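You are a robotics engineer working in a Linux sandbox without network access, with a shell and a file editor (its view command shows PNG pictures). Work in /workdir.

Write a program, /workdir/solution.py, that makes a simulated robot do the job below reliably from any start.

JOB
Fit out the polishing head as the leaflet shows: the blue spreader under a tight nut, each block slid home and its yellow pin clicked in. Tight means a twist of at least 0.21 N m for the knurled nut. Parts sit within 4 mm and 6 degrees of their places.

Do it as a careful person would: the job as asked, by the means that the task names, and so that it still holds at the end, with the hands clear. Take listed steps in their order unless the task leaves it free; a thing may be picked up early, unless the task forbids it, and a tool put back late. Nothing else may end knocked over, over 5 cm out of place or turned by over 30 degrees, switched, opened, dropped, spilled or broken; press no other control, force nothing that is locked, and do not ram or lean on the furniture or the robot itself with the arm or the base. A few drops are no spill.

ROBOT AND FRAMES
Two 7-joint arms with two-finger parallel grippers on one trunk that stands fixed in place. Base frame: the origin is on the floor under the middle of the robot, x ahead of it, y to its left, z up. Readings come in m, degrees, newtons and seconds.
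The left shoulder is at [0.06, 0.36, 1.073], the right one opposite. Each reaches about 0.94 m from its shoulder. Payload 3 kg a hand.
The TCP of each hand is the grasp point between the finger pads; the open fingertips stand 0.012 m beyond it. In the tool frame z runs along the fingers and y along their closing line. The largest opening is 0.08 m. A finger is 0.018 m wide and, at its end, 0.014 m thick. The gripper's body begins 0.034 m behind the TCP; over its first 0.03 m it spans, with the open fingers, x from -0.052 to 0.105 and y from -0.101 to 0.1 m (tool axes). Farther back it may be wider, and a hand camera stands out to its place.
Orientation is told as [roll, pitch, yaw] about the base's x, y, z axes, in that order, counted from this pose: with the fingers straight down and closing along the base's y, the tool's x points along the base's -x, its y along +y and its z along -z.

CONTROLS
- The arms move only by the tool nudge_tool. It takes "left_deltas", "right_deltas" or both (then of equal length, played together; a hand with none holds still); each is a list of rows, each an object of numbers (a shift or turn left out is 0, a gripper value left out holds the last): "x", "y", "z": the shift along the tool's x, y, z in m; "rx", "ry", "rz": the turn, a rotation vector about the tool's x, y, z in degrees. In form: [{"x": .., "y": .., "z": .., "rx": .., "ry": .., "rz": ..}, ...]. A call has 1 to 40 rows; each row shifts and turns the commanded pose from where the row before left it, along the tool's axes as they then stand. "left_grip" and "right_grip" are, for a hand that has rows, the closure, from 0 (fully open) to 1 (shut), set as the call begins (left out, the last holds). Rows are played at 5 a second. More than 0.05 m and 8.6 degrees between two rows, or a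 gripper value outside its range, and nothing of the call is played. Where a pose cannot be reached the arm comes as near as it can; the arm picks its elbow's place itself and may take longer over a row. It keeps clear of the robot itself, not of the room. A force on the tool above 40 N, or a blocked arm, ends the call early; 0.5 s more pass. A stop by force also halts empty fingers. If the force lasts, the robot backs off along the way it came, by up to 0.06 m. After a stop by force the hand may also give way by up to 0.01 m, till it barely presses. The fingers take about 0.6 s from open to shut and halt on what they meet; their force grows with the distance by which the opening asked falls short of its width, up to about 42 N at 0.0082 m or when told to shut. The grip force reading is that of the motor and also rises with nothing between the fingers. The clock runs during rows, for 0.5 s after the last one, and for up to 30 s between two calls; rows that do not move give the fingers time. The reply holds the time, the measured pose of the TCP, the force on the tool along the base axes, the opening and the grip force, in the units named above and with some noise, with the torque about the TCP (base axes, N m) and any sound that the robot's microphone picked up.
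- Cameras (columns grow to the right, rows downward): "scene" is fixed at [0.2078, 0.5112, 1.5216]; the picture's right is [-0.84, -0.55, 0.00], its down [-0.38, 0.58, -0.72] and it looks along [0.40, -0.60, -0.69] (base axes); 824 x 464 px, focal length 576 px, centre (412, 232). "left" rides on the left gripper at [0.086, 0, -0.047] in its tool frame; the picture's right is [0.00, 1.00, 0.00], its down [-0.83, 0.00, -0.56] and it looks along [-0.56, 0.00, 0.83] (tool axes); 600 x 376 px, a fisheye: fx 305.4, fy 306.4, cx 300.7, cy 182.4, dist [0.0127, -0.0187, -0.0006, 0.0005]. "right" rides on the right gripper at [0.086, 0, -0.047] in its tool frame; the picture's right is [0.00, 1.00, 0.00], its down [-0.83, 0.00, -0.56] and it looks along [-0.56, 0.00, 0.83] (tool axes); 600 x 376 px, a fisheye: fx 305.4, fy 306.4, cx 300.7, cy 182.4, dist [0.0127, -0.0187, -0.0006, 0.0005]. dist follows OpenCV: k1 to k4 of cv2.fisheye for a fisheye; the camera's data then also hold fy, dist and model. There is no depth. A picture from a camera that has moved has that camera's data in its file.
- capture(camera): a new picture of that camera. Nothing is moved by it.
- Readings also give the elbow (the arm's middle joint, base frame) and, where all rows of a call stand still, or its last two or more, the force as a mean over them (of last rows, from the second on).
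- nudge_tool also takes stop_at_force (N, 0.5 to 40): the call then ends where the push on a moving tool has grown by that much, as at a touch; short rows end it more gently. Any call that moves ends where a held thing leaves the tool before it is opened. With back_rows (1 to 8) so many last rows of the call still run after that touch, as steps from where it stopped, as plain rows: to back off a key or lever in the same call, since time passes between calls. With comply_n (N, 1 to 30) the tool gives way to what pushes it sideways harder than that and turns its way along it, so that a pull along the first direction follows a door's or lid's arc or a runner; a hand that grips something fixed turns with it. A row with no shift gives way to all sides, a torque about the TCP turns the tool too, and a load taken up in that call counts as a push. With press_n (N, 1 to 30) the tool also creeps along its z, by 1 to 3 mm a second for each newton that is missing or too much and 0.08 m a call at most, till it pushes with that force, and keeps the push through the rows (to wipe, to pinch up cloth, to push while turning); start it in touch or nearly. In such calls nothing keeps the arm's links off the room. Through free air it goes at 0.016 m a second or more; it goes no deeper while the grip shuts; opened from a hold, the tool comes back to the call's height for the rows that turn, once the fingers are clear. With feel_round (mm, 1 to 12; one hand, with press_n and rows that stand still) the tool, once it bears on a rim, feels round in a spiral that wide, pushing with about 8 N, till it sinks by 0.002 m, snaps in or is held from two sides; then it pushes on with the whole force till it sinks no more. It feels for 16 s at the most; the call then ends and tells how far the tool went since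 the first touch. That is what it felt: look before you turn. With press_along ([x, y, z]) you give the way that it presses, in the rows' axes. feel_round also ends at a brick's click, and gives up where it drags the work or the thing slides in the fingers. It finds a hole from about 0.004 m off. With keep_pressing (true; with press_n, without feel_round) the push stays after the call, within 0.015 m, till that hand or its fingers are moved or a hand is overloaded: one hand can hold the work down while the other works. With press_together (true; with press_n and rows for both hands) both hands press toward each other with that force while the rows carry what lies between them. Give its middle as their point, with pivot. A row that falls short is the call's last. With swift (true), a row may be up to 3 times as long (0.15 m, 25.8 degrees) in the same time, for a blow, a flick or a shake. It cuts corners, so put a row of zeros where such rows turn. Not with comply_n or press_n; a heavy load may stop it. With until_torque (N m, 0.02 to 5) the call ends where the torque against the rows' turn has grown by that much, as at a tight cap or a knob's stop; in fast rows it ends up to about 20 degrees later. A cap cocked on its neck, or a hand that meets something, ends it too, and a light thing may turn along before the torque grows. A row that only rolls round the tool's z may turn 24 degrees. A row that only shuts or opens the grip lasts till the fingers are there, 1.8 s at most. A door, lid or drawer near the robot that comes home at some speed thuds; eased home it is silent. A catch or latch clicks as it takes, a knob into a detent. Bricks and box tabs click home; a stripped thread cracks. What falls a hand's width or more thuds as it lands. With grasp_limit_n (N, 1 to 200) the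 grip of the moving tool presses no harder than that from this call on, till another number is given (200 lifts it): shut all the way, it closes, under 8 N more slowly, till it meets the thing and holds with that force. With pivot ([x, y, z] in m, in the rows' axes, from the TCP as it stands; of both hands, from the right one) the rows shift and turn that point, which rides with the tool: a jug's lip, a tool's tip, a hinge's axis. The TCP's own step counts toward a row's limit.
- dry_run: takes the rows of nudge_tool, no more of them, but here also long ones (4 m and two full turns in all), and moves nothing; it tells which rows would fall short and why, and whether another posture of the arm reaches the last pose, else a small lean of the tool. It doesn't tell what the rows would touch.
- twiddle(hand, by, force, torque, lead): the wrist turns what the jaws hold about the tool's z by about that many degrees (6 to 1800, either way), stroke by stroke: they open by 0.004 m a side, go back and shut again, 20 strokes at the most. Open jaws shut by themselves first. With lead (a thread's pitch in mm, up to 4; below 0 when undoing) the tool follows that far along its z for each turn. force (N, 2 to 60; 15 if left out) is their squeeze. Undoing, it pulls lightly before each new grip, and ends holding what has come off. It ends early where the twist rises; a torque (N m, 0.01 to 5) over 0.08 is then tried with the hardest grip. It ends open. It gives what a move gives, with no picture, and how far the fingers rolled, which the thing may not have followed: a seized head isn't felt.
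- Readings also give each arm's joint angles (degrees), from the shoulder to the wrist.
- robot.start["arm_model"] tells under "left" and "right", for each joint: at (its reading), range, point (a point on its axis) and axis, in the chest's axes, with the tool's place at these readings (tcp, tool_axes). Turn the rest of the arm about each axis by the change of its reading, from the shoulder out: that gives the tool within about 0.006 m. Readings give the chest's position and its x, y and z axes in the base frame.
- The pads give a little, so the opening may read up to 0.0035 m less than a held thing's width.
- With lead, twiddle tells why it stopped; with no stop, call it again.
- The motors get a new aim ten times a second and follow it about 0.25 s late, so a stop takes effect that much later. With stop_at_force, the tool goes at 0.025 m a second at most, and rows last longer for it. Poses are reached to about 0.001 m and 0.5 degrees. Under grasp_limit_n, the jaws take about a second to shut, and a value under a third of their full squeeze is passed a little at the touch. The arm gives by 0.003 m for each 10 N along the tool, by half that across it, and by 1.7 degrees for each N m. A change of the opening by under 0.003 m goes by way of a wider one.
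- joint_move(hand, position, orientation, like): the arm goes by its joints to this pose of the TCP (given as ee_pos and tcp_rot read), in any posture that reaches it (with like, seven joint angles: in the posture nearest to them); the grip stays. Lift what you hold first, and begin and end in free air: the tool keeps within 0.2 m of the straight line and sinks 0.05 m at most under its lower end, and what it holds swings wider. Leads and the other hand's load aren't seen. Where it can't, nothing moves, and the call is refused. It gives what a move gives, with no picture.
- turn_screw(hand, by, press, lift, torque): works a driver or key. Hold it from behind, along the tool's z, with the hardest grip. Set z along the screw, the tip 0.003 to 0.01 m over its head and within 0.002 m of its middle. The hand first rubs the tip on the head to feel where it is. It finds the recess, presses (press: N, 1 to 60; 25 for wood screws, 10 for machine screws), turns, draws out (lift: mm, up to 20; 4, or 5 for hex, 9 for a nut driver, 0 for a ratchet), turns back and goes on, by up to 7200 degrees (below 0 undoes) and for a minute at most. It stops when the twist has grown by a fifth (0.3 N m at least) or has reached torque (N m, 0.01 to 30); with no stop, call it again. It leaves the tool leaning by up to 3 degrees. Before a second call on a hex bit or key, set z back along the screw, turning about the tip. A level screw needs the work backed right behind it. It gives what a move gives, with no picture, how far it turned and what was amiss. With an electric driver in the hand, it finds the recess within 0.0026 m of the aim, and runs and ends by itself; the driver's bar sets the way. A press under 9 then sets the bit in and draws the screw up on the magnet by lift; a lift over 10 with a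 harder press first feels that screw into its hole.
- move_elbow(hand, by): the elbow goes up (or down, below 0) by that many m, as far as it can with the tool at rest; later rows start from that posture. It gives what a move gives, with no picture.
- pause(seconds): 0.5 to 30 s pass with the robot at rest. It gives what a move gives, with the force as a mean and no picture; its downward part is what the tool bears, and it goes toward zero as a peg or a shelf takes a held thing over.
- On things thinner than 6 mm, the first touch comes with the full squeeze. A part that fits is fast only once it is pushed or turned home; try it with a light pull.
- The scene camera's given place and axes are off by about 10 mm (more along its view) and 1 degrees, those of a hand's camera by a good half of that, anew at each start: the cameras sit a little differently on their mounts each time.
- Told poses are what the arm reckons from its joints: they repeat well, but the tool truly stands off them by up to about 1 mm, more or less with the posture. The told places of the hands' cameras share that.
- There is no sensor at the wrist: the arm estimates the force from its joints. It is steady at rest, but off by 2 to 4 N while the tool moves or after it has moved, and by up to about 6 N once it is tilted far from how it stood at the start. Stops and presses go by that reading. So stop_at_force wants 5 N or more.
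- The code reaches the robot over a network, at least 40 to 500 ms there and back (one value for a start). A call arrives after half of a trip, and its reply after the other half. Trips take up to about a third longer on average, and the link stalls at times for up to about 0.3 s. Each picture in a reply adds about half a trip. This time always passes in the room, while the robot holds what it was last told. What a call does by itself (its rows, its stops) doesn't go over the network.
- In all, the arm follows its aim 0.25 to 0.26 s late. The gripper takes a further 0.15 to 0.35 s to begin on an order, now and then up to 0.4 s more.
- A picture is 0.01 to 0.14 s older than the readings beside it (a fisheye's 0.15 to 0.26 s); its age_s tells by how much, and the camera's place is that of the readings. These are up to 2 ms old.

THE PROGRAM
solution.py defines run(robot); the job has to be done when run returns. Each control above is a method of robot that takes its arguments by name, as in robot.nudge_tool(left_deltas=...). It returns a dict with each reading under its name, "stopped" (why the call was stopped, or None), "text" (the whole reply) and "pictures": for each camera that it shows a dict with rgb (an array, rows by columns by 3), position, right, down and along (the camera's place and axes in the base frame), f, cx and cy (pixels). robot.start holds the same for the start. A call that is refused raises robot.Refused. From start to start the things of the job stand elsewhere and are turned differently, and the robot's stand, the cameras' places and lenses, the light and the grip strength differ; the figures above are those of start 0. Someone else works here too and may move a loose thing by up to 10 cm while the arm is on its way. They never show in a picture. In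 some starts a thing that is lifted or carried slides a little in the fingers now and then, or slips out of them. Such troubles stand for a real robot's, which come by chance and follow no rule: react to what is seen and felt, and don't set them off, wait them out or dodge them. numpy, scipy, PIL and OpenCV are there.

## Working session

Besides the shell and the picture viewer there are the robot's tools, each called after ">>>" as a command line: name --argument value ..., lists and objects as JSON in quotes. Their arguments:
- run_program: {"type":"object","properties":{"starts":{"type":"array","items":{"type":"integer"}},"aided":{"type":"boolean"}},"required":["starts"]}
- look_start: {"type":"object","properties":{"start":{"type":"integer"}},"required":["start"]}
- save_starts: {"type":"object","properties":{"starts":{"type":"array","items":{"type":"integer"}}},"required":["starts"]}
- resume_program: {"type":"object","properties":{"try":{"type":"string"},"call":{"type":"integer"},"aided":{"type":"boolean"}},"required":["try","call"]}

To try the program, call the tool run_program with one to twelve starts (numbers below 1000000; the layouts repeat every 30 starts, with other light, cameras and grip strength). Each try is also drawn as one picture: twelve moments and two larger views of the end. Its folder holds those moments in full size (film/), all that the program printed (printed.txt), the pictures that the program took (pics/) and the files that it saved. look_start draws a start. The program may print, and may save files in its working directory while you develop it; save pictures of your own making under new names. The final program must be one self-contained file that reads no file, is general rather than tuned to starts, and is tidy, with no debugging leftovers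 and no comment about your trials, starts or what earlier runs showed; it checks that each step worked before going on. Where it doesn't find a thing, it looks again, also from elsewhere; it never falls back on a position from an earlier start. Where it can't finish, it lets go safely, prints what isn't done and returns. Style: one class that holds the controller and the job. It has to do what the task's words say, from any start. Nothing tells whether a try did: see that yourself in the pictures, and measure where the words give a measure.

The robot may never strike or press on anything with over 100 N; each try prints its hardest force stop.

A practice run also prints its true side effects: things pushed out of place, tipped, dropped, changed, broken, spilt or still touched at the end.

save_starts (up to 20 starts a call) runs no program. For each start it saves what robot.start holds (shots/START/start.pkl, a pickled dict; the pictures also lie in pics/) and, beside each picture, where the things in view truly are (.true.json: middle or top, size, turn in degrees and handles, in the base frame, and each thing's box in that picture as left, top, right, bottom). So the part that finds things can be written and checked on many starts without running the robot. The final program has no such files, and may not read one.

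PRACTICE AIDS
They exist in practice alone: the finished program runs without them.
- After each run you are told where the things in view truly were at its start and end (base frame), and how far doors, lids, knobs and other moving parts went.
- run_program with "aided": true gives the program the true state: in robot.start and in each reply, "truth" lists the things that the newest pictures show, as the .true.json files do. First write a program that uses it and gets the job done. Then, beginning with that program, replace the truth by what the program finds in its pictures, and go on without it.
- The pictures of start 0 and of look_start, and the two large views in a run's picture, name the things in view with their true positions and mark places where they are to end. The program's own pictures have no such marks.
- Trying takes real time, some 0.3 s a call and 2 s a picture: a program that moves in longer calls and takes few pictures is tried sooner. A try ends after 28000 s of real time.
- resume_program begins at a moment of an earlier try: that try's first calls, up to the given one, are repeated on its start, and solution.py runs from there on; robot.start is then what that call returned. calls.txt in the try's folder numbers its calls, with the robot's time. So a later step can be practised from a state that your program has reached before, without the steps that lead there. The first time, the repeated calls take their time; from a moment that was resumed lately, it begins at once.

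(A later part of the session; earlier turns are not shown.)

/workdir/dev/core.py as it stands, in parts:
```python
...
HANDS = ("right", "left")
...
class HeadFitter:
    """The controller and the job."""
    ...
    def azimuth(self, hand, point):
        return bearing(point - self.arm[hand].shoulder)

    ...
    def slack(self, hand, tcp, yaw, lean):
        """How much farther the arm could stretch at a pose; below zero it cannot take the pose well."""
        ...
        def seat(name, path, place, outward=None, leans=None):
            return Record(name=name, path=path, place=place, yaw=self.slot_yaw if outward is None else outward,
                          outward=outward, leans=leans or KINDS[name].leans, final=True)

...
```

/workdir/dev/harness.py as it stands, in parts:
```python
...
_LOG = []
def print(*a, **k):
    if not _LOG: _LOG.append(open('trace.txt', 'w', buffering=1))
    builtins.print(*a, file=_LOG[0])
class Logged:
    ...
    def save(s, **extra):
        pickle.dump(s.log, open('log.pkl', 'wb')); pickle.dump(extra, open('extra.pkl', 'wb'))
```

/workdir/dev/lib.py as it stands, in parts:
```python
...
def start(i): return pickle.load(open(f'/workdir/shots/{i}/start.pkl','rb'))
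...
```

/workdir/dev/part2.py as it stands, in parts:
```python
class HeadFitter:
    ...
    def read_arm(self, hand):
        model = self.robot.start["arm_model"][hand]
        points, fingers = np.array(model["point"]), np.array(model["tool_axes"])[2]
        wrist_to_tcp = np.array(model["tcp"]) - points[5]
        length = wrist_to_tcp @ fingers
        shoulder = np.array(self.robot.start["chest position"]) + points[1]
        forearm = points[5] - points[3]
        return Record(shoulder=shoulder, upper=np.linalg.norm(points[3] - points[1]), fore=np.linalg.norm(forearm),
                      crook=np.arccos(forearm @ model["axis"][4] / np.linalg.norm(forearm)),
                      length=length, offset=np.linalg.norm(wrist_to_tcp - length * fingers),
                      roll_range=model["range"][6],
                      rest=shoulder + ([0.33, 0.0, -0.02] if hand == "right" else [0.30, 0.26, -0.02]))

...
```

```bash
cd /workdir/dev && sed -n 420,900p part2.py; cat mk.sh harness.py t18.py
```

```text
    def held_at(self, plan, slip):
        """The place and axes of the held part after a slip along the tool's x and z and about its y."""
        tcp, tool = self.tcp(plan.hand), self.axes(plan.hand)
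        pivot = turned(pitch=slip[2])
        return tcp + tool @ (pivot @ plan.offset + [slip[0], 0, slip[1]]), tool @ pivot @ plan.axes

    def slip(self, plan, view):
        """How far the held part has slid since it was gripped."""
        kind = KINDS[plan.seat.name]
        slip = fit_outline([view], kind, lambda x: self.held_at(plan, x), np.array([0.001, 0.002, 2.0]))
        if likeness(view, kind, *self.held_at(plan, slip)) < 0.35:
            raise RuntimeError(f"the {plan.seat.name} is not in the fingers as it was taken")
        return slip - plan.slip

    def bring(self, plan, place, height):
        """Carries the held part to a height over a place; gives the pose that would set it there."""
        hand, yaw = plan.hand, plan.place_yaw
        tcp = self.holding(plan, place, yaw)[0]
        self.travel(hand, tcp + (height + 0.012) * UP, yaw, plan.lean)
        if abs(self.state[hand + "_grip_width"] - plan.width + 0.001) > 0.004:
            raise RuntimeError(f"the {plan.seat.name} has left the fingers")
        view = self.look(hand)
        slip = self.slip(plan, view)
        if np.all(np.abs(slip) < [0.001, 0.001, 3.0]):
            slip = np.zeros(3)
        offset = (self.held_at(plan, slip)[0] - self.tcp(hand)) @ self.axes(hand)
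        tcp = place - tool_axes(yaw, plan.lean) @ offset
        if plan.seat.final:
            tcp += self.head_error(hand, view, place)
        self.settle(hand, (tcp + height * UP, yaw, plan.lean))
        return tcp, yaw, plan.lean

    def press(self, hand, force, **options):
        """Pushes straight down with a force."""
        down = [float(value) for value in -UP @ self.axes(hand)]
        self.play(hand, [{}] * 5, press_n=force, press_along=down, **options)

    def release(self, plan):
        self.grip(plan.hand, plan.width + 0.006)
        self.rise(plan.hand, 0.04)

    def set_down(self, plan):
        """Sets the held part on the bench."""
        tcp, yaw, lean = self.bring(plan, plan.seat.place, 0.012)
        self.feel(plan.hand, (tcp - 0.003 * UP, yaw, lean))
        self.release(plan)
        self.take_stock(self.look(plan.hand))

    def fit_spreader(self, plan):
        hand = plan.hand
        tcp, yaw, lean = self.bring(plan, plan.seat.place, STUD_TOP - HUB_TOP + 0.004)
        self.feel(hand, (tcp - 0.003 * UP, yaw, lean))
        if self.tcp(hand)[2] - tcp[2] > 0.004:
            self.press(hand, 8.0, feel_round=4.0)
        if self.tcp(hand)[2] - tcp[2] > 0.004:
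            raise RuntimeError("the spreader did not go over the stud")
        self.release(plan)

    def fit_nut(self, plan):
        hand = plan.hand
        tcp, yaw, lean = self.bring(plan, plan.seat.place, 0.013)
        self.feel(hand, (tcp + 0.003 * UP, yaw, lean), step=0.002)
        for _ in range(4):
            self.state = self.robot.twiddle(hand=hand, by=1800, force=15, torque=NUT_TORQUE, lead=THREAD_PITCH)
            if self.state["stopped"]:
                break
        if "torque asked for" not in (self.state["stopped"] or ""):
            raise RuntimeError("the nut did not come tight")
        self.rise(hand, 0.04)

    def fit_block(self, plan):
        hand, (entry, home) = plan.hand, plan.seat.path
        tcp, yaw, lean = self.bring(plan, entry, RAIL_TOP + 0.003)
        self.feel(hand, (tcp - 0.003 * UP, yaw, lean))
        self.grip(hand, plan.width + 0.004)
        self.grip(hand, 0.0)
        inward = (home - entry) / np.linalg.norm(home - entry)
        goal = np.r_[(tcp + home - entry)[:2], self.tcp(hand)[2] - 0.0007]
        self.feel(hand, (goal + 0.006 * inward, yaw, lean), force=14.0)
        if (goal - self.tcp(hand)) @ inward > 0.003:
            raise RuntimeError("the block did not slide home")
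        self.release(plan)

    def fit_pin(self, plan):
        hand = plan.hand
        tcp, yaw, lean = self.bring(plan, plan.seat.place, PIN_SHANK + 0.003)
        self.feel(hand, (tcp + 0.002 * UP, yaw, lean), step=0.002)
        free = self.clearance((tcp, yaw, lean), plan.width, self.columns()) > 0.0005
        self.press(hand, 20.0 if free else 8.0, feel_round=3.0)
        clicked = "snap" in str(self.state.get("heard"))
        if self.tcp(hand)[2] - tcp[2] > PIN_SHANK - 0.0035:
            raise RuntimeError("the pin did not find its hole")
        self.release(plan)
        if not clicked:
            self.grip(hand, 0.0)
            fingertip = tool_axes(yaw, lean) @ [-0.009 * min(1.0, lean / 10), 0, 0.012]
            tcp = plan.seat.place + self.head_for[hand] - self.head + 0.036 * UP - fingertip
            self.settle(hand, (tcp + 0.014 * UP, yaw, lean))
            self.feel(hand, (tcp, yaw, lean), step=0.002)
            self.press(hand, 20.0)
            self.rise(hand, 0.04)
            self.grip(hand, 0.05)

    # ---- the job

    def seats(self):
        """The places on the head, in the order of the leaflet; of blocks and pins, the farthest first."""
        def seat(name, path, place, outward=None, leans=None):
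            return Record(name=name, path=path, place=place, yaw=self.slot_yaw if outward is None else outward,
                          outward=outward, leans=leans or KINDS[name].leans, final=True)

        hub = self.head + HUB_TOP * UP
        nut = hub + 0.009 * UP
        upright = next(([0] if lean == 0 else [lean, -lean] for lean in range(0, 9) for hand in HANDS
                        if self.slack(hand, nut + 0.016 * UP, self.azimuth(hand, nut), -lean) > 0.005), [0])
        seats = [seat("spreader", [hub], hub), seat("nut", [nut], nut, leans=upright)]
        slots = sorted(self.slot_yaw + 90.0 * np.arange(4),
                       key=lambda yaw: -flat_distance(self.head + HOLE_ORBIT * heading(yaw), self.arm["right"].shoulder))
        for yaw in slots:
            entry, home = (self.head + radius * heading(yaw) for radius in (BLOCK_ENTRY, BLOCK_HOME))
            seats.append(seat("block", [entry, home], home, yaw))
        for yaw in slots:
            hole = self.head + HOLE_ORBIT * heading(yaw)
            seats.append(seat("pin", [hole - 0.006 * UP], hole - PIN_SHANK * UP, yaw))
        return seats

    def fit(self, seat):
        fitters = {"spreader": self.fit_spreader, "nut": self.fit_nut, "block": self.fit_block, "pin": self.fit_pin}
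        for _ in range(8):
            self.survey()
            plan = self.plan_for(seat)
            if not self.pick(plan):
                continue
            if not plan.seat.final:
                self.set_down(plan)
                continue
            fitters[seat.name](plan)
            self.check(plan.hand, seat)
            self.fitted.append(seat)
            return
        raise RuntimeError(f"the {seat.name} could not be taken")

    def check(self, hand, seat):
        view = self.look(hand)
        place = seat.place + self.head_error(hand, view, seat.place)
        seen = measure([view], seat.name, place, seat.yaw)
        return seen, place

    def run(self):
        self.find_head()
        for hand in HANDS:
            self.calibrate(hand)
        self.survey()
        self.firm_ground = [thing.place[:2] for thing in self.loose] + [self.head[:2]]
        for seat in self.seats():
            self.fit(seat)
        for hand in HANDS:
            self.park(hand)


def run(robot):
    HeadFitter(robot).run()
#!/bin/bash
# mk.sh [exp.py]: builds core.py and solution.py (with the dev harness when an experiment file is given)
cd /workdir/dev; cat part1.py part2.py > core.py
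if [ -n "$1" ]; then cat core.py harness.py $1 > ../solution.py; else cp core.py ../solution.py; fi


# ======================= dev harness =======================
import pickle, traceback, builtins
_LOG = []
def print(*a, **k):
    if not _LOG: _LOG.append(open('trace.txt', 'w', buffering=1))
    builtins.print(*a, file=_LOG[0])
class Logged:
    def __init__(s, robot):
        s._r = robot; s.start = robot.start; s.Refused = robot.Refused; s.log = []; s.n = 0; s.tag = ''; s.quiet = False
    def __getattr__(s, name):
        f = getattr(s._r, name)
        def call(**kw):
            r = f(**kw); s.n += 1
            h = kw.get('hand') or kw.get('camera') or ('left' if 'left_deltas' in kw else 'right')
            if name == 'capture':
                s.log.append(dict(tag=f'c{s.n} {s.tag}', cam=h, pic=r['pictures'][h], truth=r.get('truth'), state={k: v for k, v in r.items() if k not in ('pictures', 'truth', 'text')}))
                print(f'  [{s.n}] pic#{len(s.log)-1} {h}')
            elif name != 'dry_run':
                o = {k: (len(v) if k.endswith('deltas') else (round(v, 3) if isinstance(v, float) else v)) for k, v in kw.items() if k not in ('hand', 'press_along', 'position', 'orientation', 'like', 'pivot')}
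                extra = {k: v for k, v in r.items() if k not in s.start and k != 'truth' and 'mean force' not in k and 'allow a turn' not in k and not k.startswith(('stopped', 'stops so'))}
                print(f"  [{s.n}] {name[:5]} {h[0]} {str(o).replace(chr(39),'').replace('right_','').replace('left_','')} t{r['time']} {r[h+'_ee_pos']} {r[h+'_tcp_rot']} F{r[h+'_contact_force']} w{r[h+'_grip_width']} q{[round(q) for q in r[h+'_joint angles']]} e{[round(q,2) for q in r[h+'_elbow']]}", ('STOP:' + r['stopped'][:110]) if r['stopped'] else '', extra or '')
            return r
        return call
    def save(s, **extra):
        pickle.dump(s.log, open('log.pkl', 'wb')); pickle.dump(extra, open('extra.pkl', 'wb'))
import pickle,lib,time,sys
from core import *
NAME={'water spreader':'spreader','knurled nut':'nut','abrasive block':'block','locking pin':'pin','pin rack':'rack'}
H=pickle.load(open('heads.pkl','rb'))
for i in eval(sys.argv[1]):
    class R: start=lib.start(i)
    f=HeadFitter(R); f.head=np.array([*H[i][:2],0.764]); f.slot_yaw=45.; f.state=dict(f.state)
    for t in lib.truth(i):
        if t['name'] in NAME and not any(flat_distance(t['centre'],o.place)<0.003 for o in f.loose):
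            f.loose.append(Record(name=NAME[t['name']],place=np.r_[t['centre'][:2],t['foot_top_z'][0]],yaw=t['yaw'],score=1,range=.2))
    pins=[t for t in f.loose if t.name=='pin']
    if not any(t.name=='rack' for t in f.loose): f.loose.append(Record(name='rack',place=np.mean([p.place for p in pins],0)-0.009*UP,yaw=pins[0].yaw))
    for a in range(15):
        for b in range(15): f.clutter.add((int((f.head[0]+0.008)/.006)+(a if b<2 else 0),int((f.head[1]+0.155)/.006)+3*b*(b>1)))
    f.firm_ground=[t.place[:2] for t in f.loose]+[f.head[:2]]
    out=[]; t0=time.time()
    for seat in f.seats():
        try:
            for _ in range(3):
                p=f.plan_for(seat); f.loose=[t for t in f.loose if t is not p.thing]
                for h in HANDS: f.state[h+'_ee_pos']=f.head if h==p.hand else f.arm[h].rest
                pose=f.holding(p,p.seat.path[0],p.place_yaw)
                s=f"{seat.name[0]}{p.hand[0].upper()}{p.lean if p.lean else ''}"+('L' if p.width==.042 else '')+('h' if p.hold!=KINDS[seat.name].holds[0] else '')+(f'd{wrap(p.place_yaw-seat.yaw,180):.0f}' if seat.name=='pin' and abs(wrap(p.place_yaw-seat.yaw,180))>1 else '')+(f'({p.cost:.0f},s{1000*f.slack(p.hand,*pose):.0f})' if p.cost>45 else '')
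                if p.seat.final: out.append(s); f.fitted.append(seat); break
                out.append(s+'>'); f.loose.append(Record(name=seat.name,place=p.seat.place,yaw=p.seat.yaw))
        except RuntimeError as e:
            out.append(f'**{seat.name}**')
            if len(sys.argv)>2:
                kind=KINDS[seat.name]
                for label,places,yaw,wo,play in [('seat',seat.path,seat.yaw,None,.006)]+[(str(t.place[:2]),[t.place],t.yaw,t,.012) for t in f.loose if t.name==seat.name]:
                    cols=f.columns(wo); res=[]
                    for hand,lean,hold,(turn,w) in product(HANDS,seat.leans if wo is None else kind.leans,kind.holds,kind.turns):
                        g=Record(hand=hand,lean=lean,hold=hold); way=f.wound(hand,places[0],yaw+turn); P=[f.holding(g,p,way) for p in places]
                        sl=min(f.slack(hand,*p) for p in P)
                        if sl>-0.01: res.append((round(1000*min(f.clearance(p,w+play,cols) for p in P),1),round(1000*sl),hand[0],lean,round(way),w))
                    res.sort(key=lambda r:-min(r[0],r[1]-4)); print('   ',i,seat.name,label,res[:3])
            if seat.name=='block' or 1: f.fitted.append(seat); f.loose=[t for t in f.loose if t is not next((t for t in f.loose if t.name==seat.name),None)]
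    print(i,' '.join(out),f'{time.time()-t0:.0f}s',flush=True)
```

```bash
cd /workdir/dev && ./mk.sh && cat > t19.py <<'EOF'
import lib, numpy as np
from core import *
class R: start=lib.start(13)
f=HeadFitter(R)
for h in HANDS:
    print(h, f.arm[h]); m=R.start['arm_model'][h]
    for k in m: print('  ',k,np.round(np.array(m[k]),3).tolist())
for h in HANDS:
    p=np.array([0.6,0,0.8])
    print(h,[round(f.slack(h,p,f.azimuth(h,p)+t,0),3) for t in range(-240,241,30)])
EOF
python3 t19.py; cat lib.py | head -40
```

```text
right namespace(shoulder=array([ 0.06  , -0.36  ,  1.0731]), upper=np.float64(0.3265593207979218), fore=np.float64(0.3927576733814376), crook=np.float64(0.21153981573983824), length=np.float64(0.20693376), offset=np.float64(0.0879327231966542), roll_range=[-209.0, 119.0], rest=array([ 0.39  , -0.36  ,  1.0531]))
   at [10.83, -3.98, 4.93, 132.21, 0.43, 51.8, 15.5]
   range [[-164.0, 164.0], [-99.0, 99.0], [-164.0, 164.0], [6.0, 174.0], [-164.0, 164.0], [-33.0, 179.0], [-209.0, 119.0]]
   point [[0.06, -0.36, 0.0], [0.06, -0.36, 0.0], [0.038, -0.364, 0.315], [0.118, -0.342, 0.321], [0.457, -0.247, 0.148], [0.457, -0.247, 0.148], [0.542, -0.224, 0.041]]
   axis [[0.0, 0.0, 1.0], [-0.188, 0.982, 0.0], [-0.068, -0.013, 0.998], [-0.272, 0.962, -0.006], [0.757, 0.21, -0.619], [-0.267, 0.964, -0.0], [-0.001, -0.0, -1.0]]
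import numpy as np, cv2, pickle, json
from PIL import Image, ImageDraw
def cam_R(p): 
    R=np.array([p['right'],p['down'],p['along']],float).T
    u,s,vt=np.linalg.svd(R); return u@vt
def project(p,X):
    X=np.asarray(X,float)
    q=(X-np.asarray(p['position']))@cam_R(p)
    if p.get('model')=='fisheye':
        r=np.hypot(q[...,0],q[...,1])+1e-12
        th=np.arctan2(r,q[...,2]); k=p['dist']; t2=th*th
        td=th*(1+t2*(k[0]+t2*(k[1]+t2*(k[2]+t2*k[3]))))
        return np.stack([p['cx']+p['f']*td*q[...,0]/r,p['cy']+p['fy']*td*q[...,1]/r],-1)
    return np.stack([p['cx']+p['f']*q[...,0]/q[...,2],p['cy']+p['f']*q[...,1]/q[...,2]],-1)
def ray(p,uv):
    uv=np.asarray(uv,float)
    if p.get('model')=='fisheye':
        x=(uv[...,0]-p['cx'])/p['f']; y=(uv[...,1]-p['cy'])/p['fy']
        td=np.hypot(x,y)+1e-12; th=td.copy(); k=p['dist']
        for _ in range(10):
            t2=th*th; th=td/(1+t2*(k[0]+t2*(k[1]+t2*(k[2]+t2*k[3]))))
        q=np.stack([np.sin(th)*x/td,np.sin(th)*y/td,np.cos(th)],-1)
    else:
        q=np.stack([(uv[...,0]-p['cx'])/p['f'],(uv[...,1]-p['cy'])/p['f'],np.ones(uv.shape[:-1])],-1)
        q/=np.linalg.norm(q,axis=-1,keepdims=True)
    return q@cam_R(p).T
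def hit(p,uv,z):
    d=ray(p,uv); o=np.asarray(p['position'])
    return o+d*((z-o[2])/d[...,2:3])
def top(p,c,half,z,res=0.001,interp=cv2.INTER_CUBIC):
    n=int(round(2*half/res))
    g=(np.arange(n)-(n-1)/2)*res
    X=np.stack(np.broadcast_arrays(c[0]-g[:,None],c[1]-g[None,:],z),-1)
    uv=project(p,X).astype(np.float32)
    return cv2.remap(p['rgb'],uv[...,0],uv[...,1],interp)
def start(i): return pickle.load(open(f'/workdir/shots/{i}/start.pkl','rb'))
def truth(i):
    T={}
    for c in ['scene','left','right']:
        for t in json.load(open(f'/workdir/shots/{i}/pics/000_{c}.true.json'))['things']:Traceback (most recent call last):
    return bound(*args, **kwds)
numpy._core._exceptions._UFuncOutputCastingError: Cannot cast ufunc 'multiply' output from dtype('float64') to dtype('bool') with casting rule 'same_kind'

During handling of the above exception, another exception occurred:

Traceback (most recent call last):
  File "/workdir/dev/t19.py", line 7, in <module>
    for k in m: print('  ',k,np.round(np.array(m[k]),3).tolist())
                             ~~~~~~~~^^^^^^^^^^^^^^^^^^
numpy._core._exceptions._UFuncOutputCastingError: Cannot cast ufunc 'multiply' output from dtype('float64') to dtype('bool') with casting rule 'same_kind'
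```

```bash
cd /workdir/dev && sed -i "s/np.round(np.array(m\[k\]),3).tolist()/m[k]/" t19.py && python3 t19.py
```

```text
right namespace(shoulder=array([ 0.06  , -0.36  ,  1.0731]), upper=np.float64(0.3265593207979218), fore=np.float64(0.3927576733814376), crook=np.float64(0.21153981573983824), length=np.float64(0.20693376), offset=np.float64(0.0879327231966542), roll_range=[-209.0, 119.0], rest=array([ 0.39  , -0.36  ,  1.0531]))
   at [10.83, -3.98, 4.93, 132.21, 0.43, 51.8, 15.5]
   range [[-164.0, 164.0], [-99.0, 99.0], [-164.0, 164.0], [6.0, 174.0], [-164.0, 164.0], [-33.0, 179.0], [-209.0, 119.0]]
   point [[0.06, -0.36, 0.0], [0.06, -0.36, 0.0], [0.0385, -0.3641, 0.3152], [0.1177, -0.3417, 0.3209], [0.4574, -0.247, 0.148], [0.4574, -0.247, 0.148], [0.5421, -0.2235, 0.041]]
   axis [[0.0, 0.0, 1.0], [-0.1879, 0.9822, 0.0], [-0.0681, -0.013, 0.9976], [-0.2715, 0.9624, -0.006], [0.7569, 0.2097, -0.619], [-0.267, 0.9637, -0.0001], [-0.0007, -0.0003, -1.0]]
   slides [False, False, False, False, False, False, False]
   tcp [0.542, -0.2236, -0.059]
   tool_axes [[-1.0, 0.0002, 0.0007], [0.0002, 1.0, -0.0003], [-0.0007, -0.0003, -1.0]]
left namespace(shoulder=array([0.06  , 0.36  , 1.0731]), upper=np.float64(0.3266247081896898), fore=np.float64(0.392828423106068), crook=np.float64(2.9301957965240235), length=np.float64(0.20695254000000002), offset=np.float64(0.08789687362286816), roll_range=[-209.0, 119.0], rest=array([0.36  , 0.62  , 1.0531]))
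   at [2.34, -17.73, 3.48, 135.96, 1.22, 61.84, 5.06]
   range [[-164.0, 164.0], [-99.0, 99.0], [-164.0, 164.0], [6.0, 174.0], [-164.0, 164.0], [-33.0, 179.0], [-209.0, 119.0]]
   point [[0.06, 0.36, 0.0], [0.06, 0.36, 0.0], [-0.0362, 0.3639, 0.301], [0.042, 0.3557, 0.3261], [0.4177, 0.3205, 0.2169], [0.4177, 0.3205, 0.2169], [0.5051, 0.3127, 0.1098]]
   axis [[0.0, 0.0, -1.0], [0.0408, 0.9992, 0.0], [0.3043, -0.0124, -0.9525], [0.0986, 0.995, 0.0185], [-0.8774, 0.0781, 0.4734], [0.0885, 0.9961, -0.0003], [0.0017, 0.0001, 1.0]]
   slides [False, False, False, False, False, False, False]
   tcp [0.5049, 0.3127, 0.0098]
   tool_axes [[-1.0, 0.0002, 0.0017], [0.0002, 1.0, -0.0001], [-0.0017, -0.0001, -1.0]]
right [-1.0, -1.0, -1.0, -1.0, np.float64(0.154), np.float64(0.154), np.float64(0.154), np.float64(0.154), np.float64(0.154), np.float64(0.154), np.float64(0.154), np.float64(0.154), np.float64(0.154), np.float64(0.154), np.float64(0.154), np.float64(0.154), -1.0]
left [-1.0, -1.0, -1.0, -1.0, -1.0, -1.0, -1.0, -1.0, -1.0, -1.0, -1.0, -1.0, -1.0, -1.0, -1.0, -1.0, -1.0]
```

```bash
cd /workdir/dev && sed -i 's|crook=np.arccos(forearm @ model\["axis"\]\[4\] / np.linalg.norm(forearm))|crook=np.arccos(abs(forearm @ model["axis"][4]) / np.linalg.norm(forearm))|' part2.py && ./mk.sh && python3 t19.py | tail -2 && (python3 t18.py "range(0,15)" > a.txt & python3 t18.py "range(15,30)" > b.txt; wait; cat a.txt b.txt)
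```

```text
right [-1.0, -1.0, -1.0, -1.0, np.float64(0.154), np.float64(0.154), np.float64(0.154), np.float64(0.154), np.float64(0.154), np.float64(0.154), np.float64(0.154), np.float64(0.154), np.float64(0.154), np.float64(0.154), np.float64(0.154), np.float64(0.154), -1.0]
left [-1.0, np.float64(0.154), np.float64(0.154), np.float64(0.154), np.float64(0.154), np.float64(0.154), np.float64(0.154), np.float64(0.154), np.float64(0.154), np.float64(0.154), np.float64(0.154), np.float64(0.154), np.float64(0.154), -1.0, -1.0, -1.0, -1.0]
0 sR nR bR10 bR bR bL30L(67,s22) pR5 pR pR pR 0s
1 sL> sR nL> nR bR30(46,s18) bR25 bR15 bL> bR pR30h(50,s21) pR20h pR pR 1s
2 sL5 nL bL bR bL bL pL pR pR pR 0s
3 sR nR bR15 bR15 bR bR20 pR20h pR10 pR pR 1s
4 sR5 nL> nR bR35h(67,s9) bR20L(55,s22) bR10 bL25L(56,s39) pR35h(72,s12) pR15hd20(101,s9) pRhd10 pRhd-10 3s
5 sR15 nR bR35h(68,s9) bR20L(56,s21) bL10 bL25L(52,s39) pR35h(72,s12) pR25hd10(55,s19) pR pR 1s
6 sR nR bR bR bR bR pR pR pR pR 0s
7 sR nR bR5 bR bR bR5 pR pR pR pR 0s
8 sR nR bR bR bR bR pR pR pR pR 0s
9 sR **nut** bR30(46,s17) bR20 bR bL> bR pR30h(50,s21) pR20h pR pR 2s
10 sL nL5> nL bL bR bR bL pL pR pR pR 0s
11 sL> sR nR bR25 bR20 bR bR15L pR25h pR15 pR pR 1s
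12 sR nL bL15L bR20(54,s29) bL bL pL20hd-10(45,s17) pR10 pL pL 1s
13 sL20(53,s29) nL> nR-3(59,s6) bL35L(72,s21) bR30L(63,s28) bL bL15L **pin** pR30hd10(83,s7) pL pR 3s
14 sR nR bR bR bL bR15 pR pR pRh pR5 0s
15 sR10(64,s286) nR bR bR bR5 bR10Lh pL pR10 pR25h pR30h 1s
16 sR **nut** bR15 bR15 bR5h bR25 pR20h pR10 pR pR 2s
17 sR5(67,s153) nR bR bR bR bL pL pR5 pR5 pR5 1s
18 sL nL bR5 bR bL bL pR5 pR pR pR 0s
19 sL> sR20(60,s57) nR bR30(47,s17) bR20 bR bL> bR pR30h(50,s21) pR20h pR pR 1s
20 sR10 nL> nR-3 bL35L(73,s21) bR30L(64,s28) bL bL15L **pin** pR30hd10(82,s7) pL pR 3s
21 sR10 nL> nR bR30(46,s18) bR25 bR10 bR20(62,s53) pR30h(49,s22) pR20h pR pR 1s
22 sR nL bL bR5h bL bLL pRh pR5 pR5 pR5 1s
23 sL> sR5 nL> nR bR35h(69,s9) bR20L(55,s21) bL10 bL20L(55,s28) pR35h(72,s12) pR25hd10(55,s19) pR pR 1s
24 sR5 nR bR bR bR bR pR pRh pRh pRhd-10 1s
25 sR15(47,s51) nR bR25(54,s9) bR20 bL15 bL> bR pR30h(50,s21) pR20h pR pRh 1s
26 sL> sR **nut** bR30(46,s17) bR25 bR10 bR10 pR30h(50,s21) pR20h pR pR 2s
27 sR nL> nR bR30(46,s17) bR25 bL15 bR25L(60,s66) pR30h(50,s21) pR20h pR pR 1s
28 **spreader** nL bL bR bL **block** pR pR pR pRh 4s
29 sL> sL15(52,s17) nL> nR-3(46,s6) bL35L(73,s21) bR30L(63,s28) bL bL15L **pin** pR30hd10(82,s7) pL pR 3s
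```

```bash
cd /workdir/dev && cat > exp2.py <<'EOF'

def _wrap(name):
    f = getattr(HeadFitter, name)
    def g(self, *a, **k):
        old = self.robot.tag; self.robot.tag = name
        def show(x):
            if isinstance(x, Record):
                if hasattr(x, 'thing'): return f"<{x.thing.name}@{np.round(x.thing.place,4)} y{x.thing.yaw:.0f} {x.hand} lean{x.lean} hold{x.hold} w{x.width} cost{x.cost:.0f} yaws {x.pick_yaw:.0f}>{x.place_yaw:.0f} seat {np.round(x.seat.place,4)} final={x.seat.final}>"
                if hasattr(x, 'rgb'): return 'view'
                if hasattr(x, 'score'): return f"<{x.name}@{np.round(x.place,4)} y{x.yaw:.1f} s{x.score:.2f}>"
                if hasattr(x, 'path'): return f"<seat {x.name} {np.round(x.place,4)}>"
                return 'rec'
            if isinstance(x, np.ndarray): return str(np.round(x, 4))
            if isinstance(x, (tuple, list)): return '(' + ', '.join(map(show, x)) + ')'
            if isinstance(x, float): return f'{x:.4f}'
            return str(x)
        if name in _LOUD: print(f'> {name}', *map(show, a))
        try:
            r = f(self, *a, **k)
        except Exception as e:
            print(f'! {name}: {e!r}'); raise
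        finally:
            self.robot.tag = old
        if r is not None: print(f'< {name} =', show(r))
        return r
    setattr(HeadFitter, name, g)
_LOUD = ['find_head', 'calibrate', 'pick', 'set_down', 'fit_spreader', 'fit_nut', 'fit_block', 'fit_pin', 'recover', 'inspect']
for _n in _LOUD + ['head_error', 'slip', 'check', 'bring', 'survey']:
    if hasattr(HeadFitter, _n): _wrap(_n)
_measure = measure
def measure(views, name, *a, **k):
    r = _measure(views, name, *a, **k)
    import sys
    if sys._getframe(1).f_code.co_name != 'detect': print(f'    measure {name} {np.round(r.place,4)} y{r.yaw:.1f} s{r.score:.2f}')
    return r

def run(robot):
    import time
    R = Logged(robot); f = HeadFitter(R); t0 = time.process_time()
    try:
        f.run()
    except Exception:
        traceback.print_exc(file=_LOG[0]); builtins.print(traceback.format_exc()[-600:])
    finally:
        print('head', f.head, f.slot_yaw, f.head_for, 'cpu', time.process_time() - t0)
        R.save(head=f.head, slot_yaw=f.slot_yaw, mount=f.mount, neutral=f.neutral, head_for=f.head_for)
EOF
./mk.sh exp2.py
```

```text
(no output)
```

>>> run_program --starts '[0]' --aided true

```text
start 0: the program ran to its end; ended at 398 s after 65 calls; force stops 0; side effects: none; picture: runs/010_start0/film.png
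truly, at the start (base frame, m): water spreader middle [0.583, 0.011, 0.724], turned 8.0 degrees; abrasive block middle [0.647, -0.314, 0.738], turned -108.0 degrees; abrasive block middle [0.602, -0.1, 0.738], turned 158.0 degrees; abrasive block middle [0.644, 0.259, 0.738], turned -104.0 degrees; abrasive block middle [0.68, 0.07, 0.738], turned -49.0 degrees; knurled nut middle [0.611, 0.17, 0.728], turned -10.0 degrees; locking pin middle [0.555, -0.185, 0.747], turned -98.0 degrees; locking pin middle [0.55, -0.225, 0.747], turned -98.0 degrees; locking pin middle [0.544, -0.264, 0.747], turned -98.0 degrees; locking pin middle [0.538, -0.304, 0.747], turned -98.0 degrees; pin rack middle [0.547, -0.245, 0.731], turned -98.0 degrees; laid stone strip middle [0.803, 0.052, 0.728], turned 44.0 degrees; laid stone strip middle [0.805, 0.157, 0.728], turned 44.0 degrees; laid stone strip middle [0.816, 0.104, 0.728], turned -46.0 degrees; laid stone strip middle [0.827, 0.051, 0.728], turned 44.0 degrees
truly, at the end (base frame, m): water spreader middle [0.745, -0.175, 0.773], turned 0.0 degrees; abrasive block middle [0.647, -0.314, 0.738], turned -108.0 degrees; abrasive block middle [0.602, -0.1, 0.738], turned 158.0 degrees; abrasive block middle [0.644, 0.259, 0.738], turned -104.0 degrees; abrasive block middle [0.68, 0.07, 0.738], turned -49.0 degrees; knurled nut middle [0.745, -0.175, 0.786], turned -17.0 degrees; locking pin middle [0.555, -0.185, 0.747], turned -98.0 degrees; locking pin middle [0.55, -0.225, 0.747], turned -98.0 degrees; locking pin middle [0.544, -0.264, 0.747], turned -98.0 degrees; locking pin middle [0.538, -0.304, 0.747], turned -98.0 degrees; pin rack middle [0.547, -0.245, 0.731], turned -98.0 degrees; laid stone strip middle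 [0.803, 0.052, 0.728], turned 44.0 degrees; laid stone strip middle [0.827, 0.051, 0.728], turned 44.0 degrees; laid stone strip middle [0.851, 0.051, 0.728], turned 44.0 degrees; laid stone strip middle [0.874, 0.05, 0.728], turned 44.0 degrees; laid stone strip middle [0.898, 0.05, 0.728], turned 44.0 degrees
Traceback (most recent call last):
  File "solution.py", line 1015, in run
    f.run()
    ~~~~~^^
  File "solution.py", line 941, in run
    self.fit(seat)
    ~~~~~~~~^^^^^^
  File "solution.py", line 922, in fit
    fitters[seat.name](plan)
    ~~~~~~~~~~~~~~~~~~^^^^^^
  File "solution.py", line 993, in g
    r = f(self, *a, **k)
  File "solution.py", line 853, in fit_nut
    raise RuntimeError("the nut did not come tight")
RuntimeError: the nut did not come tight
```

```bash
cd /workdir && cut -c1-330 runs/010_start0/trace.txt | tail -62
```

```text
  [37] nudge r {deltas: 12} t87.7 [0.7451, -0.1748, 0.8154] [-0.2, -0.2, 45.3] F[0.1, -0.1, -0.3] w0.044 q[-11, 53, 33, 86, -34, 51, -12] e[0.36, -0.37, 1.21]  
  [38] pic#14 right
< slip = [-0.004   0.0034 -2.9929]
< head_error = [-0.0001  0.      0.    ]
  [39] nudge r {deltas: 3} t89.5 [0.7413, -0.1774, 0.8061] [0.3, -0.3, 44.8] F[0.9, -0.1, 1.0] w0.044 q[-11, 53, 33, 86, -34, 50, -12] e[0.36, -0.37, 1.2]  
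  [40] nudge r {deltas: 3} t90.9 [0.7411, -0.1767, 0.8072] [-0.1, 0.3, 45.3] F[1.4, -0.5, 1.5] w0.044 q[-11, 53, 32, 86, -34, 51, -12] e[0.36, -0.37, 1.21]  
  [41] nudge r {deltas: 3} t92.3 [0.7416, -0.1774, 0.8061] [-0.2, -0.2, 45.3] F[0.5, 0.0, 1.5] w0.044 q[-11, 53, 32, 86, -34, 50, -12] e[0.36, -0.37, 1.21]  
< bring = ([ 0.7414 -0.1773  0.7856], 45.0850, 0)
  [42] nudge r {deltas: 9, stop_at_force: 6.0} t93.9 [0.7413, -0.1774, 0.7999] [-0.1, -0.2, 44.9] F[1.0, -1.6, 1.7] w0.044 q[-11, 54, 32, 86, -34, 50, -12] e[0.36, -0.37, 1.2] STOP:stopped in row 4 (right hand): the force on the tool changed by as much as was asked; the commanded pose now l 
  [43] nudge r {deltas: 5, press_n: 8.0, feel_round: 4.0} t101.4 [0.7452, -0.1745, 0.7825] [0.3, -0.1, 44.9] F[0.5, -0.3, 1.5] w0.044 q[-9, 56, 31, 84, -34, 49, -12] e[0.36, -0.37, 1.19] STOP:stopped in row 5 (right hand): it sank and bears again, or is held from two sides; the commanded pose is now t {'the right tool went since
  [44] nudge r {deltas: 5, grip: 0.35} t103.8 [0.7453, -0.1745, 0.7825] [0.3, -0.1, 45.0] F[1.0, -0.8, 0.6] w0.052 q[-9, 56, 31, 84, -34, 49, -12] e[0.36, -0.37, 1.19]  
  [45] nudge r {deltas: 6} t105.8 [0.7452, -0.1742, 0.8221] [0.3, -0.1, 45.0] F[-0.2, 0.4, 1.4] w0.052 q[-10, 52, 32, 85, -32, 52, -13] e[0.36, -0.37, 1.21]  
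  [46] pic#15 right
< head_error = [0.0002 0.0001 0.    ]
    measure spreader [ 0.745  -0.1739  0.7685] y-0.0 s0.87
< check = (<spreader@[ 0.745  -0.1739  0.7685] y-0.0 s0.87>, [ 0.7448 -0.1742  0.7685])
> pick <nut@[0.6092 0.1715 0.7195] y0 right lean0 hold(0.0, 0.004) w0.03 cost5 yaws 45>15 seat [ 0.7446 -0.1743  0.7775] final=True>
  [47] nudge r {deltas: 17, grip: 0.475} t110.4 [0.6102, 0.1714, 0.7844] [-0.2, 0.0, 45.0] F[1.5, -1.1, 0.6] w0.042 q[25, 67, 32, 63, -35, 59, 13] e[0.33, -0.19, 1.13]  
  [48] pic#16 right
    measure nut [0.6102 0.1709 0.7195] y0.0 s1.00
  [49] nudge r {deltas: 3} t112.3 [0.6102, 0.1711, 0.771] [-0.2, 0.0, 45.0] F[-0.4, -0.4, 0.5] w0.042 q[25, 68, 31, 62, -35, 58, 13] e[0.33, -0.18, 1.12]  
  [50] nudge r {deltas: 8, stop_at_force: 7.0} t114.7 [0.6102, 0.1709, 0.737] [-0.2, 0.0, 45.0] F[0.9, -0.7, 0.8] w0.042 q[27, 72, 30, 59, -35, 56, 12] e[0.33, -0.18, 1.1]  
  [51] pic#17 right
    measure nut [0.6099 0.1704 0.7199] y0.0 s1.00
  [52] nudge r {deltas: 3} t116.5 [0.6103, 0.1709, 0.7363] [0.3, -0.1, 45.0] F[-0.9, 0.4, 1.2] w0.042 q[26, 73, 30, 59, -35, 56, 12] e[0.33, -0.18, 1.1]  
  [53] nudge r {deltas: 3} t117.9 [0.6097, 0.1706, 0.7351] [-0.1, 0.0, 45.0] F[1.6, -1.0, 1.7] w0.042 q[27, 73, 30, 59, -35, 56, 13] e[0.33, -0.18, 1.1]  
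  [54] nudge r {deltas: 3} t119.3 [0.6101, 0.1699, 0.7361] [-0.1, 0.0, 45.0] F[0.9, -1.6, 1.3] w0.042 q[26, 72, 30, 59, -35, 56, 12] e[0.33, -0.18, 1.1]  
  [55] nudge r {deltas: 5, grip: 1.0} t121.8 [0.6099, 0.1702, 0.7362] [0.1, 0.0, 45.0] F[1.0, -0.2, 1.7] w0.0293 q[26, 72, 30, 59, -35, 56, 12] e[0.33, -0.18, 1.1]  
  [56] pic#18 right
    measure nut [0.6089 0.1702 0.7199] y0.0 s1.00
< slip = [ 2.0000e-04 -1.0000e-04 -1.3829e+00]
  [57] nudge r {deltas: 8} t124.7 [0.61, 0.17, 0.7597] [0.2, -0.1, 45.0] F[1.5, -0.6, 0.1] w0.0293 q[26, 69, 30, 62, -34, 57, 12] e[0.33, -0.18, 1.12]  
< pick = True
> fit_nut <nut@[0.6092 0.1715 0.7195] y0 right lean0 hold(0.0, 0.004) w0.03 cost5 yaws 45>15 seat [ 0.7446 -0.1743  0.7775] final=True>
  [58] nudge r {deltas: 18} t129.1 [0.7443, -0.1736, 0.8192] [-0.2, -0.1, 15.2] F[0.6, -1.2, 0.1] w0.0293 q[-7, 51, 28, 86, -28, 50, 15] e[0.35, -0.36, 1.22]  
  [59] pic#19 right
< slip = [-2.30e-03  7.00e-04  7.92e-01]
< head_error = [ 0.0003 -0.0001  0.    ]
  [60] nudge r {deltas: 3} t130.9 [0.7432, -0.1747, 0.8077] [-0.2, -0.1, 15.2] F[0.7, -1.3, 1.0] w0.0293 q[-7, 52, 27, 86, -28, 49, 15] e[0.36, -0.36, 1.21]  
< bring = ([ 0.7435 -0.1747  0.7945], 15.0850, 0)
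  [61] nudge r {deltas: 7, stop_at_force: 6.0} t132.9 [0.7434, -0.1754, 0.8029] [-0.1, 0.1, 15.2] F[0.7, -0.9, 1.1] w0.0285 q[-6, 52, 27, 86, -28, 49, 15] e[0.36, -0.36, 1.21] STOP:stopped in row 6 (right hand): the force on the tool changed by as much as was asked; the commanded pose now l 
  [62] twidd r {by: 1800, force: 15, torque: 0.3, lead: 1.5} t198.9 [0.7452, -0.1751, 0.7995] [-0.4, 0.7, -106.8] F[1.3, -0.6, 1.2] w0.0447 q[27, 50, -14, 86, 16, 46, 113] e[0.33, -0.25, 1.22]  {'fingers rolled': 1020.0, 'strokes': 7}
  [63] twidd r {by: 1800, force: 15, torque: 0.3, lead: 1.5} t265.3 [0.7447, -0.1764, 0.7965] [0.0, 0.5, -108.3] F[0.9, -0.6, 1.3] w0.0445 q[29, 51, -18, 86, 20, 46, 112] e[0.33, -0.24, 1.21]  {'fingers rolled': 900.0, 'strokes': 6}
  [64] twidd r {by: 1800, force: 15, torque: 0.3, lead: 1.5} t325.6 [0.7454, -0.1721, 0.7982] [0.0, 0.1, -108.9] F[0.0, -0.7, 1.2] w0.0455 q[30, 51, -18, 85, 20, 47, 113] e[0.33, -0.23, 1.21]  {'fingers rolled': 720.0, 'strokes': 5}
  [65] twidd r {by: 1800, force: 15, torque: 0.3, lead: 1.5} t397.6 [0.7449, -0.176, 0.804] [0.4, 0.2, -98.7] F[0.6, -2.0, 0.7] w0.046 q[29, 50, -17, 87, 18, 46, 104] e[0.33, -0.24, 1.22]  {'fingers rolled': 890.0, 'strokes': 6}
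! fit_nut: RuntimeError('the nut did not come tight')
Traceback (most recent call last):
  File "solution.py", line 1015, in run
    f.run()
    ~~~~~^^
  File "solution.py", line 941, in run
    self.fit(seat)
    ~~~~~~~~^^^^^^
  File "solution.py", line 922, in fit
    fitters[seat.name](plan)
    ~~~~~~~~~~~~~~~~~~^^^^^^
  File "solution.py", line 993, in g
    r = f(self, *a, **k)
  File "solution.py", line 853, in fit_nut
    raise RuntimeError("the nut did not come tight")
RuntimeError: the nut did not come tight
head [ 0.74457332 -0.17425369  0.76347293] 45.0850242199309 {'right': array([ 0.74457332, -0.17425369,  0.76347293]), 'left': array([ 0.74432862, -0.1736338 ,  0.7635238 ])} cpu 3.7944137589999998
```

```bash
cd /workdir && ls runs/010_start0 runs/005_start0 runs/006_start0; grep -i -n -B2 -A3 "twid" runs/005_start0/printed.txt | cut -c1-900 | head -40; tail -8 runs/010_start0/calls.txt | cut -c1-400; cat dev/sh.py; cd dev; python3 sh.py 010 "[12,13,14,15,17,18,19]"
```

```text
runs/005_start0:
calls.txt
film
film.png
log.pkl
pics
printed.txt
solution.py

runs/006_start0:
calls.txt
film
film.png
log.pkl
pics
printed.txt
solution.py

runs/010_start0:
calls.txt
extra.pkl
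film
film.png
log.pkl
pics
printed.txt
solution.py
trace.txt
43-stops so far: 1, the hardest at 40 N
44-stopped in row 5 (right hand): the force on the tool changed by as much as was asked; the commanded pose now lies on the row's line, as far along as the tool got
45:twiddle t 141.8 [0.7449, -0.175, 0.7974] [0.7, 0.2, -111.1] F [2.1, -1.1, 0.5] T [0.1, 0.2, 0.0] w 0.0447 0.0 q [37.1, 53.0, -27.2, 85.8, 29.2, 47.7, 110.7] None [] {'left_mean force': [-0.65, -0.55, 1.22], 'right_mean force': [1.73, -0.76, 0.97], 'stops so far': '1, the hardest at 40 N', 'fingers rolled': 1100.0, 'strokes': 7}
46-_joint angles: [-29.7, -10.1, -1.9, 141.5, -0.1, 48.6, -31.4]
47-left_elbow: [0.0811, 0.3749, 1.3991]
48-right_ee_pos: [0.7449, -0.175, 0.7974]
--
60-fingers rolled: 1100.0
61-strokes: 7
62:twiddle t 216.3 [0.7446, -0.1751, 0.7944] [-0.1, -0.9, 10.9] F [1.0, -0.8, 1.0] T [0.03, 0.0, -0.04] w 0.0452 0.1 q [14.1, 48.8, 1.3, 87.3, -1.7, 43.1, 5.2] the twist at the wrist rose to the torque asked for [] {'left_mean force': [-0.49, -0.15, 2.18], 'right_mean force': [1.48, -0.47, 0.73], 'stops so far': '1, the hardest at 40 N', 'fingers rolled': 776.0, 'strokes': 7}
63-.4]
64-left_elbow: [0.0811, 0.3749, 1.3991]
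65-right_ee_pos: [0.7446, -0.1751, 0.7944]
58 129.1 s nudge_tool
59 129.3 s capture
60 130.9 s nudge_tool
61 132.9 s nudge_tool
62 198.9 s twiddle
63 265.3 s twiddle
64 325.6 s twiddle
65 397.6 s twiddle
import sys,glob
from lib import *
L=pickle.load(open(glob.glob(f'/workdir/runs/{sys.argv[1]}*/log.pkl')[0],'rb'))
ii=eval(sys.argv[2]) if len(sys.argv)>2 else range(len(L))
ii=[i for i in ii if i<len(L)]
sheet([L[i]['pic']['rgb'] for i in ii],3,'/workdir/v/a.png',[f"{i} {L[i]['tag']}" for i in ii])
print(len(L))
20
```

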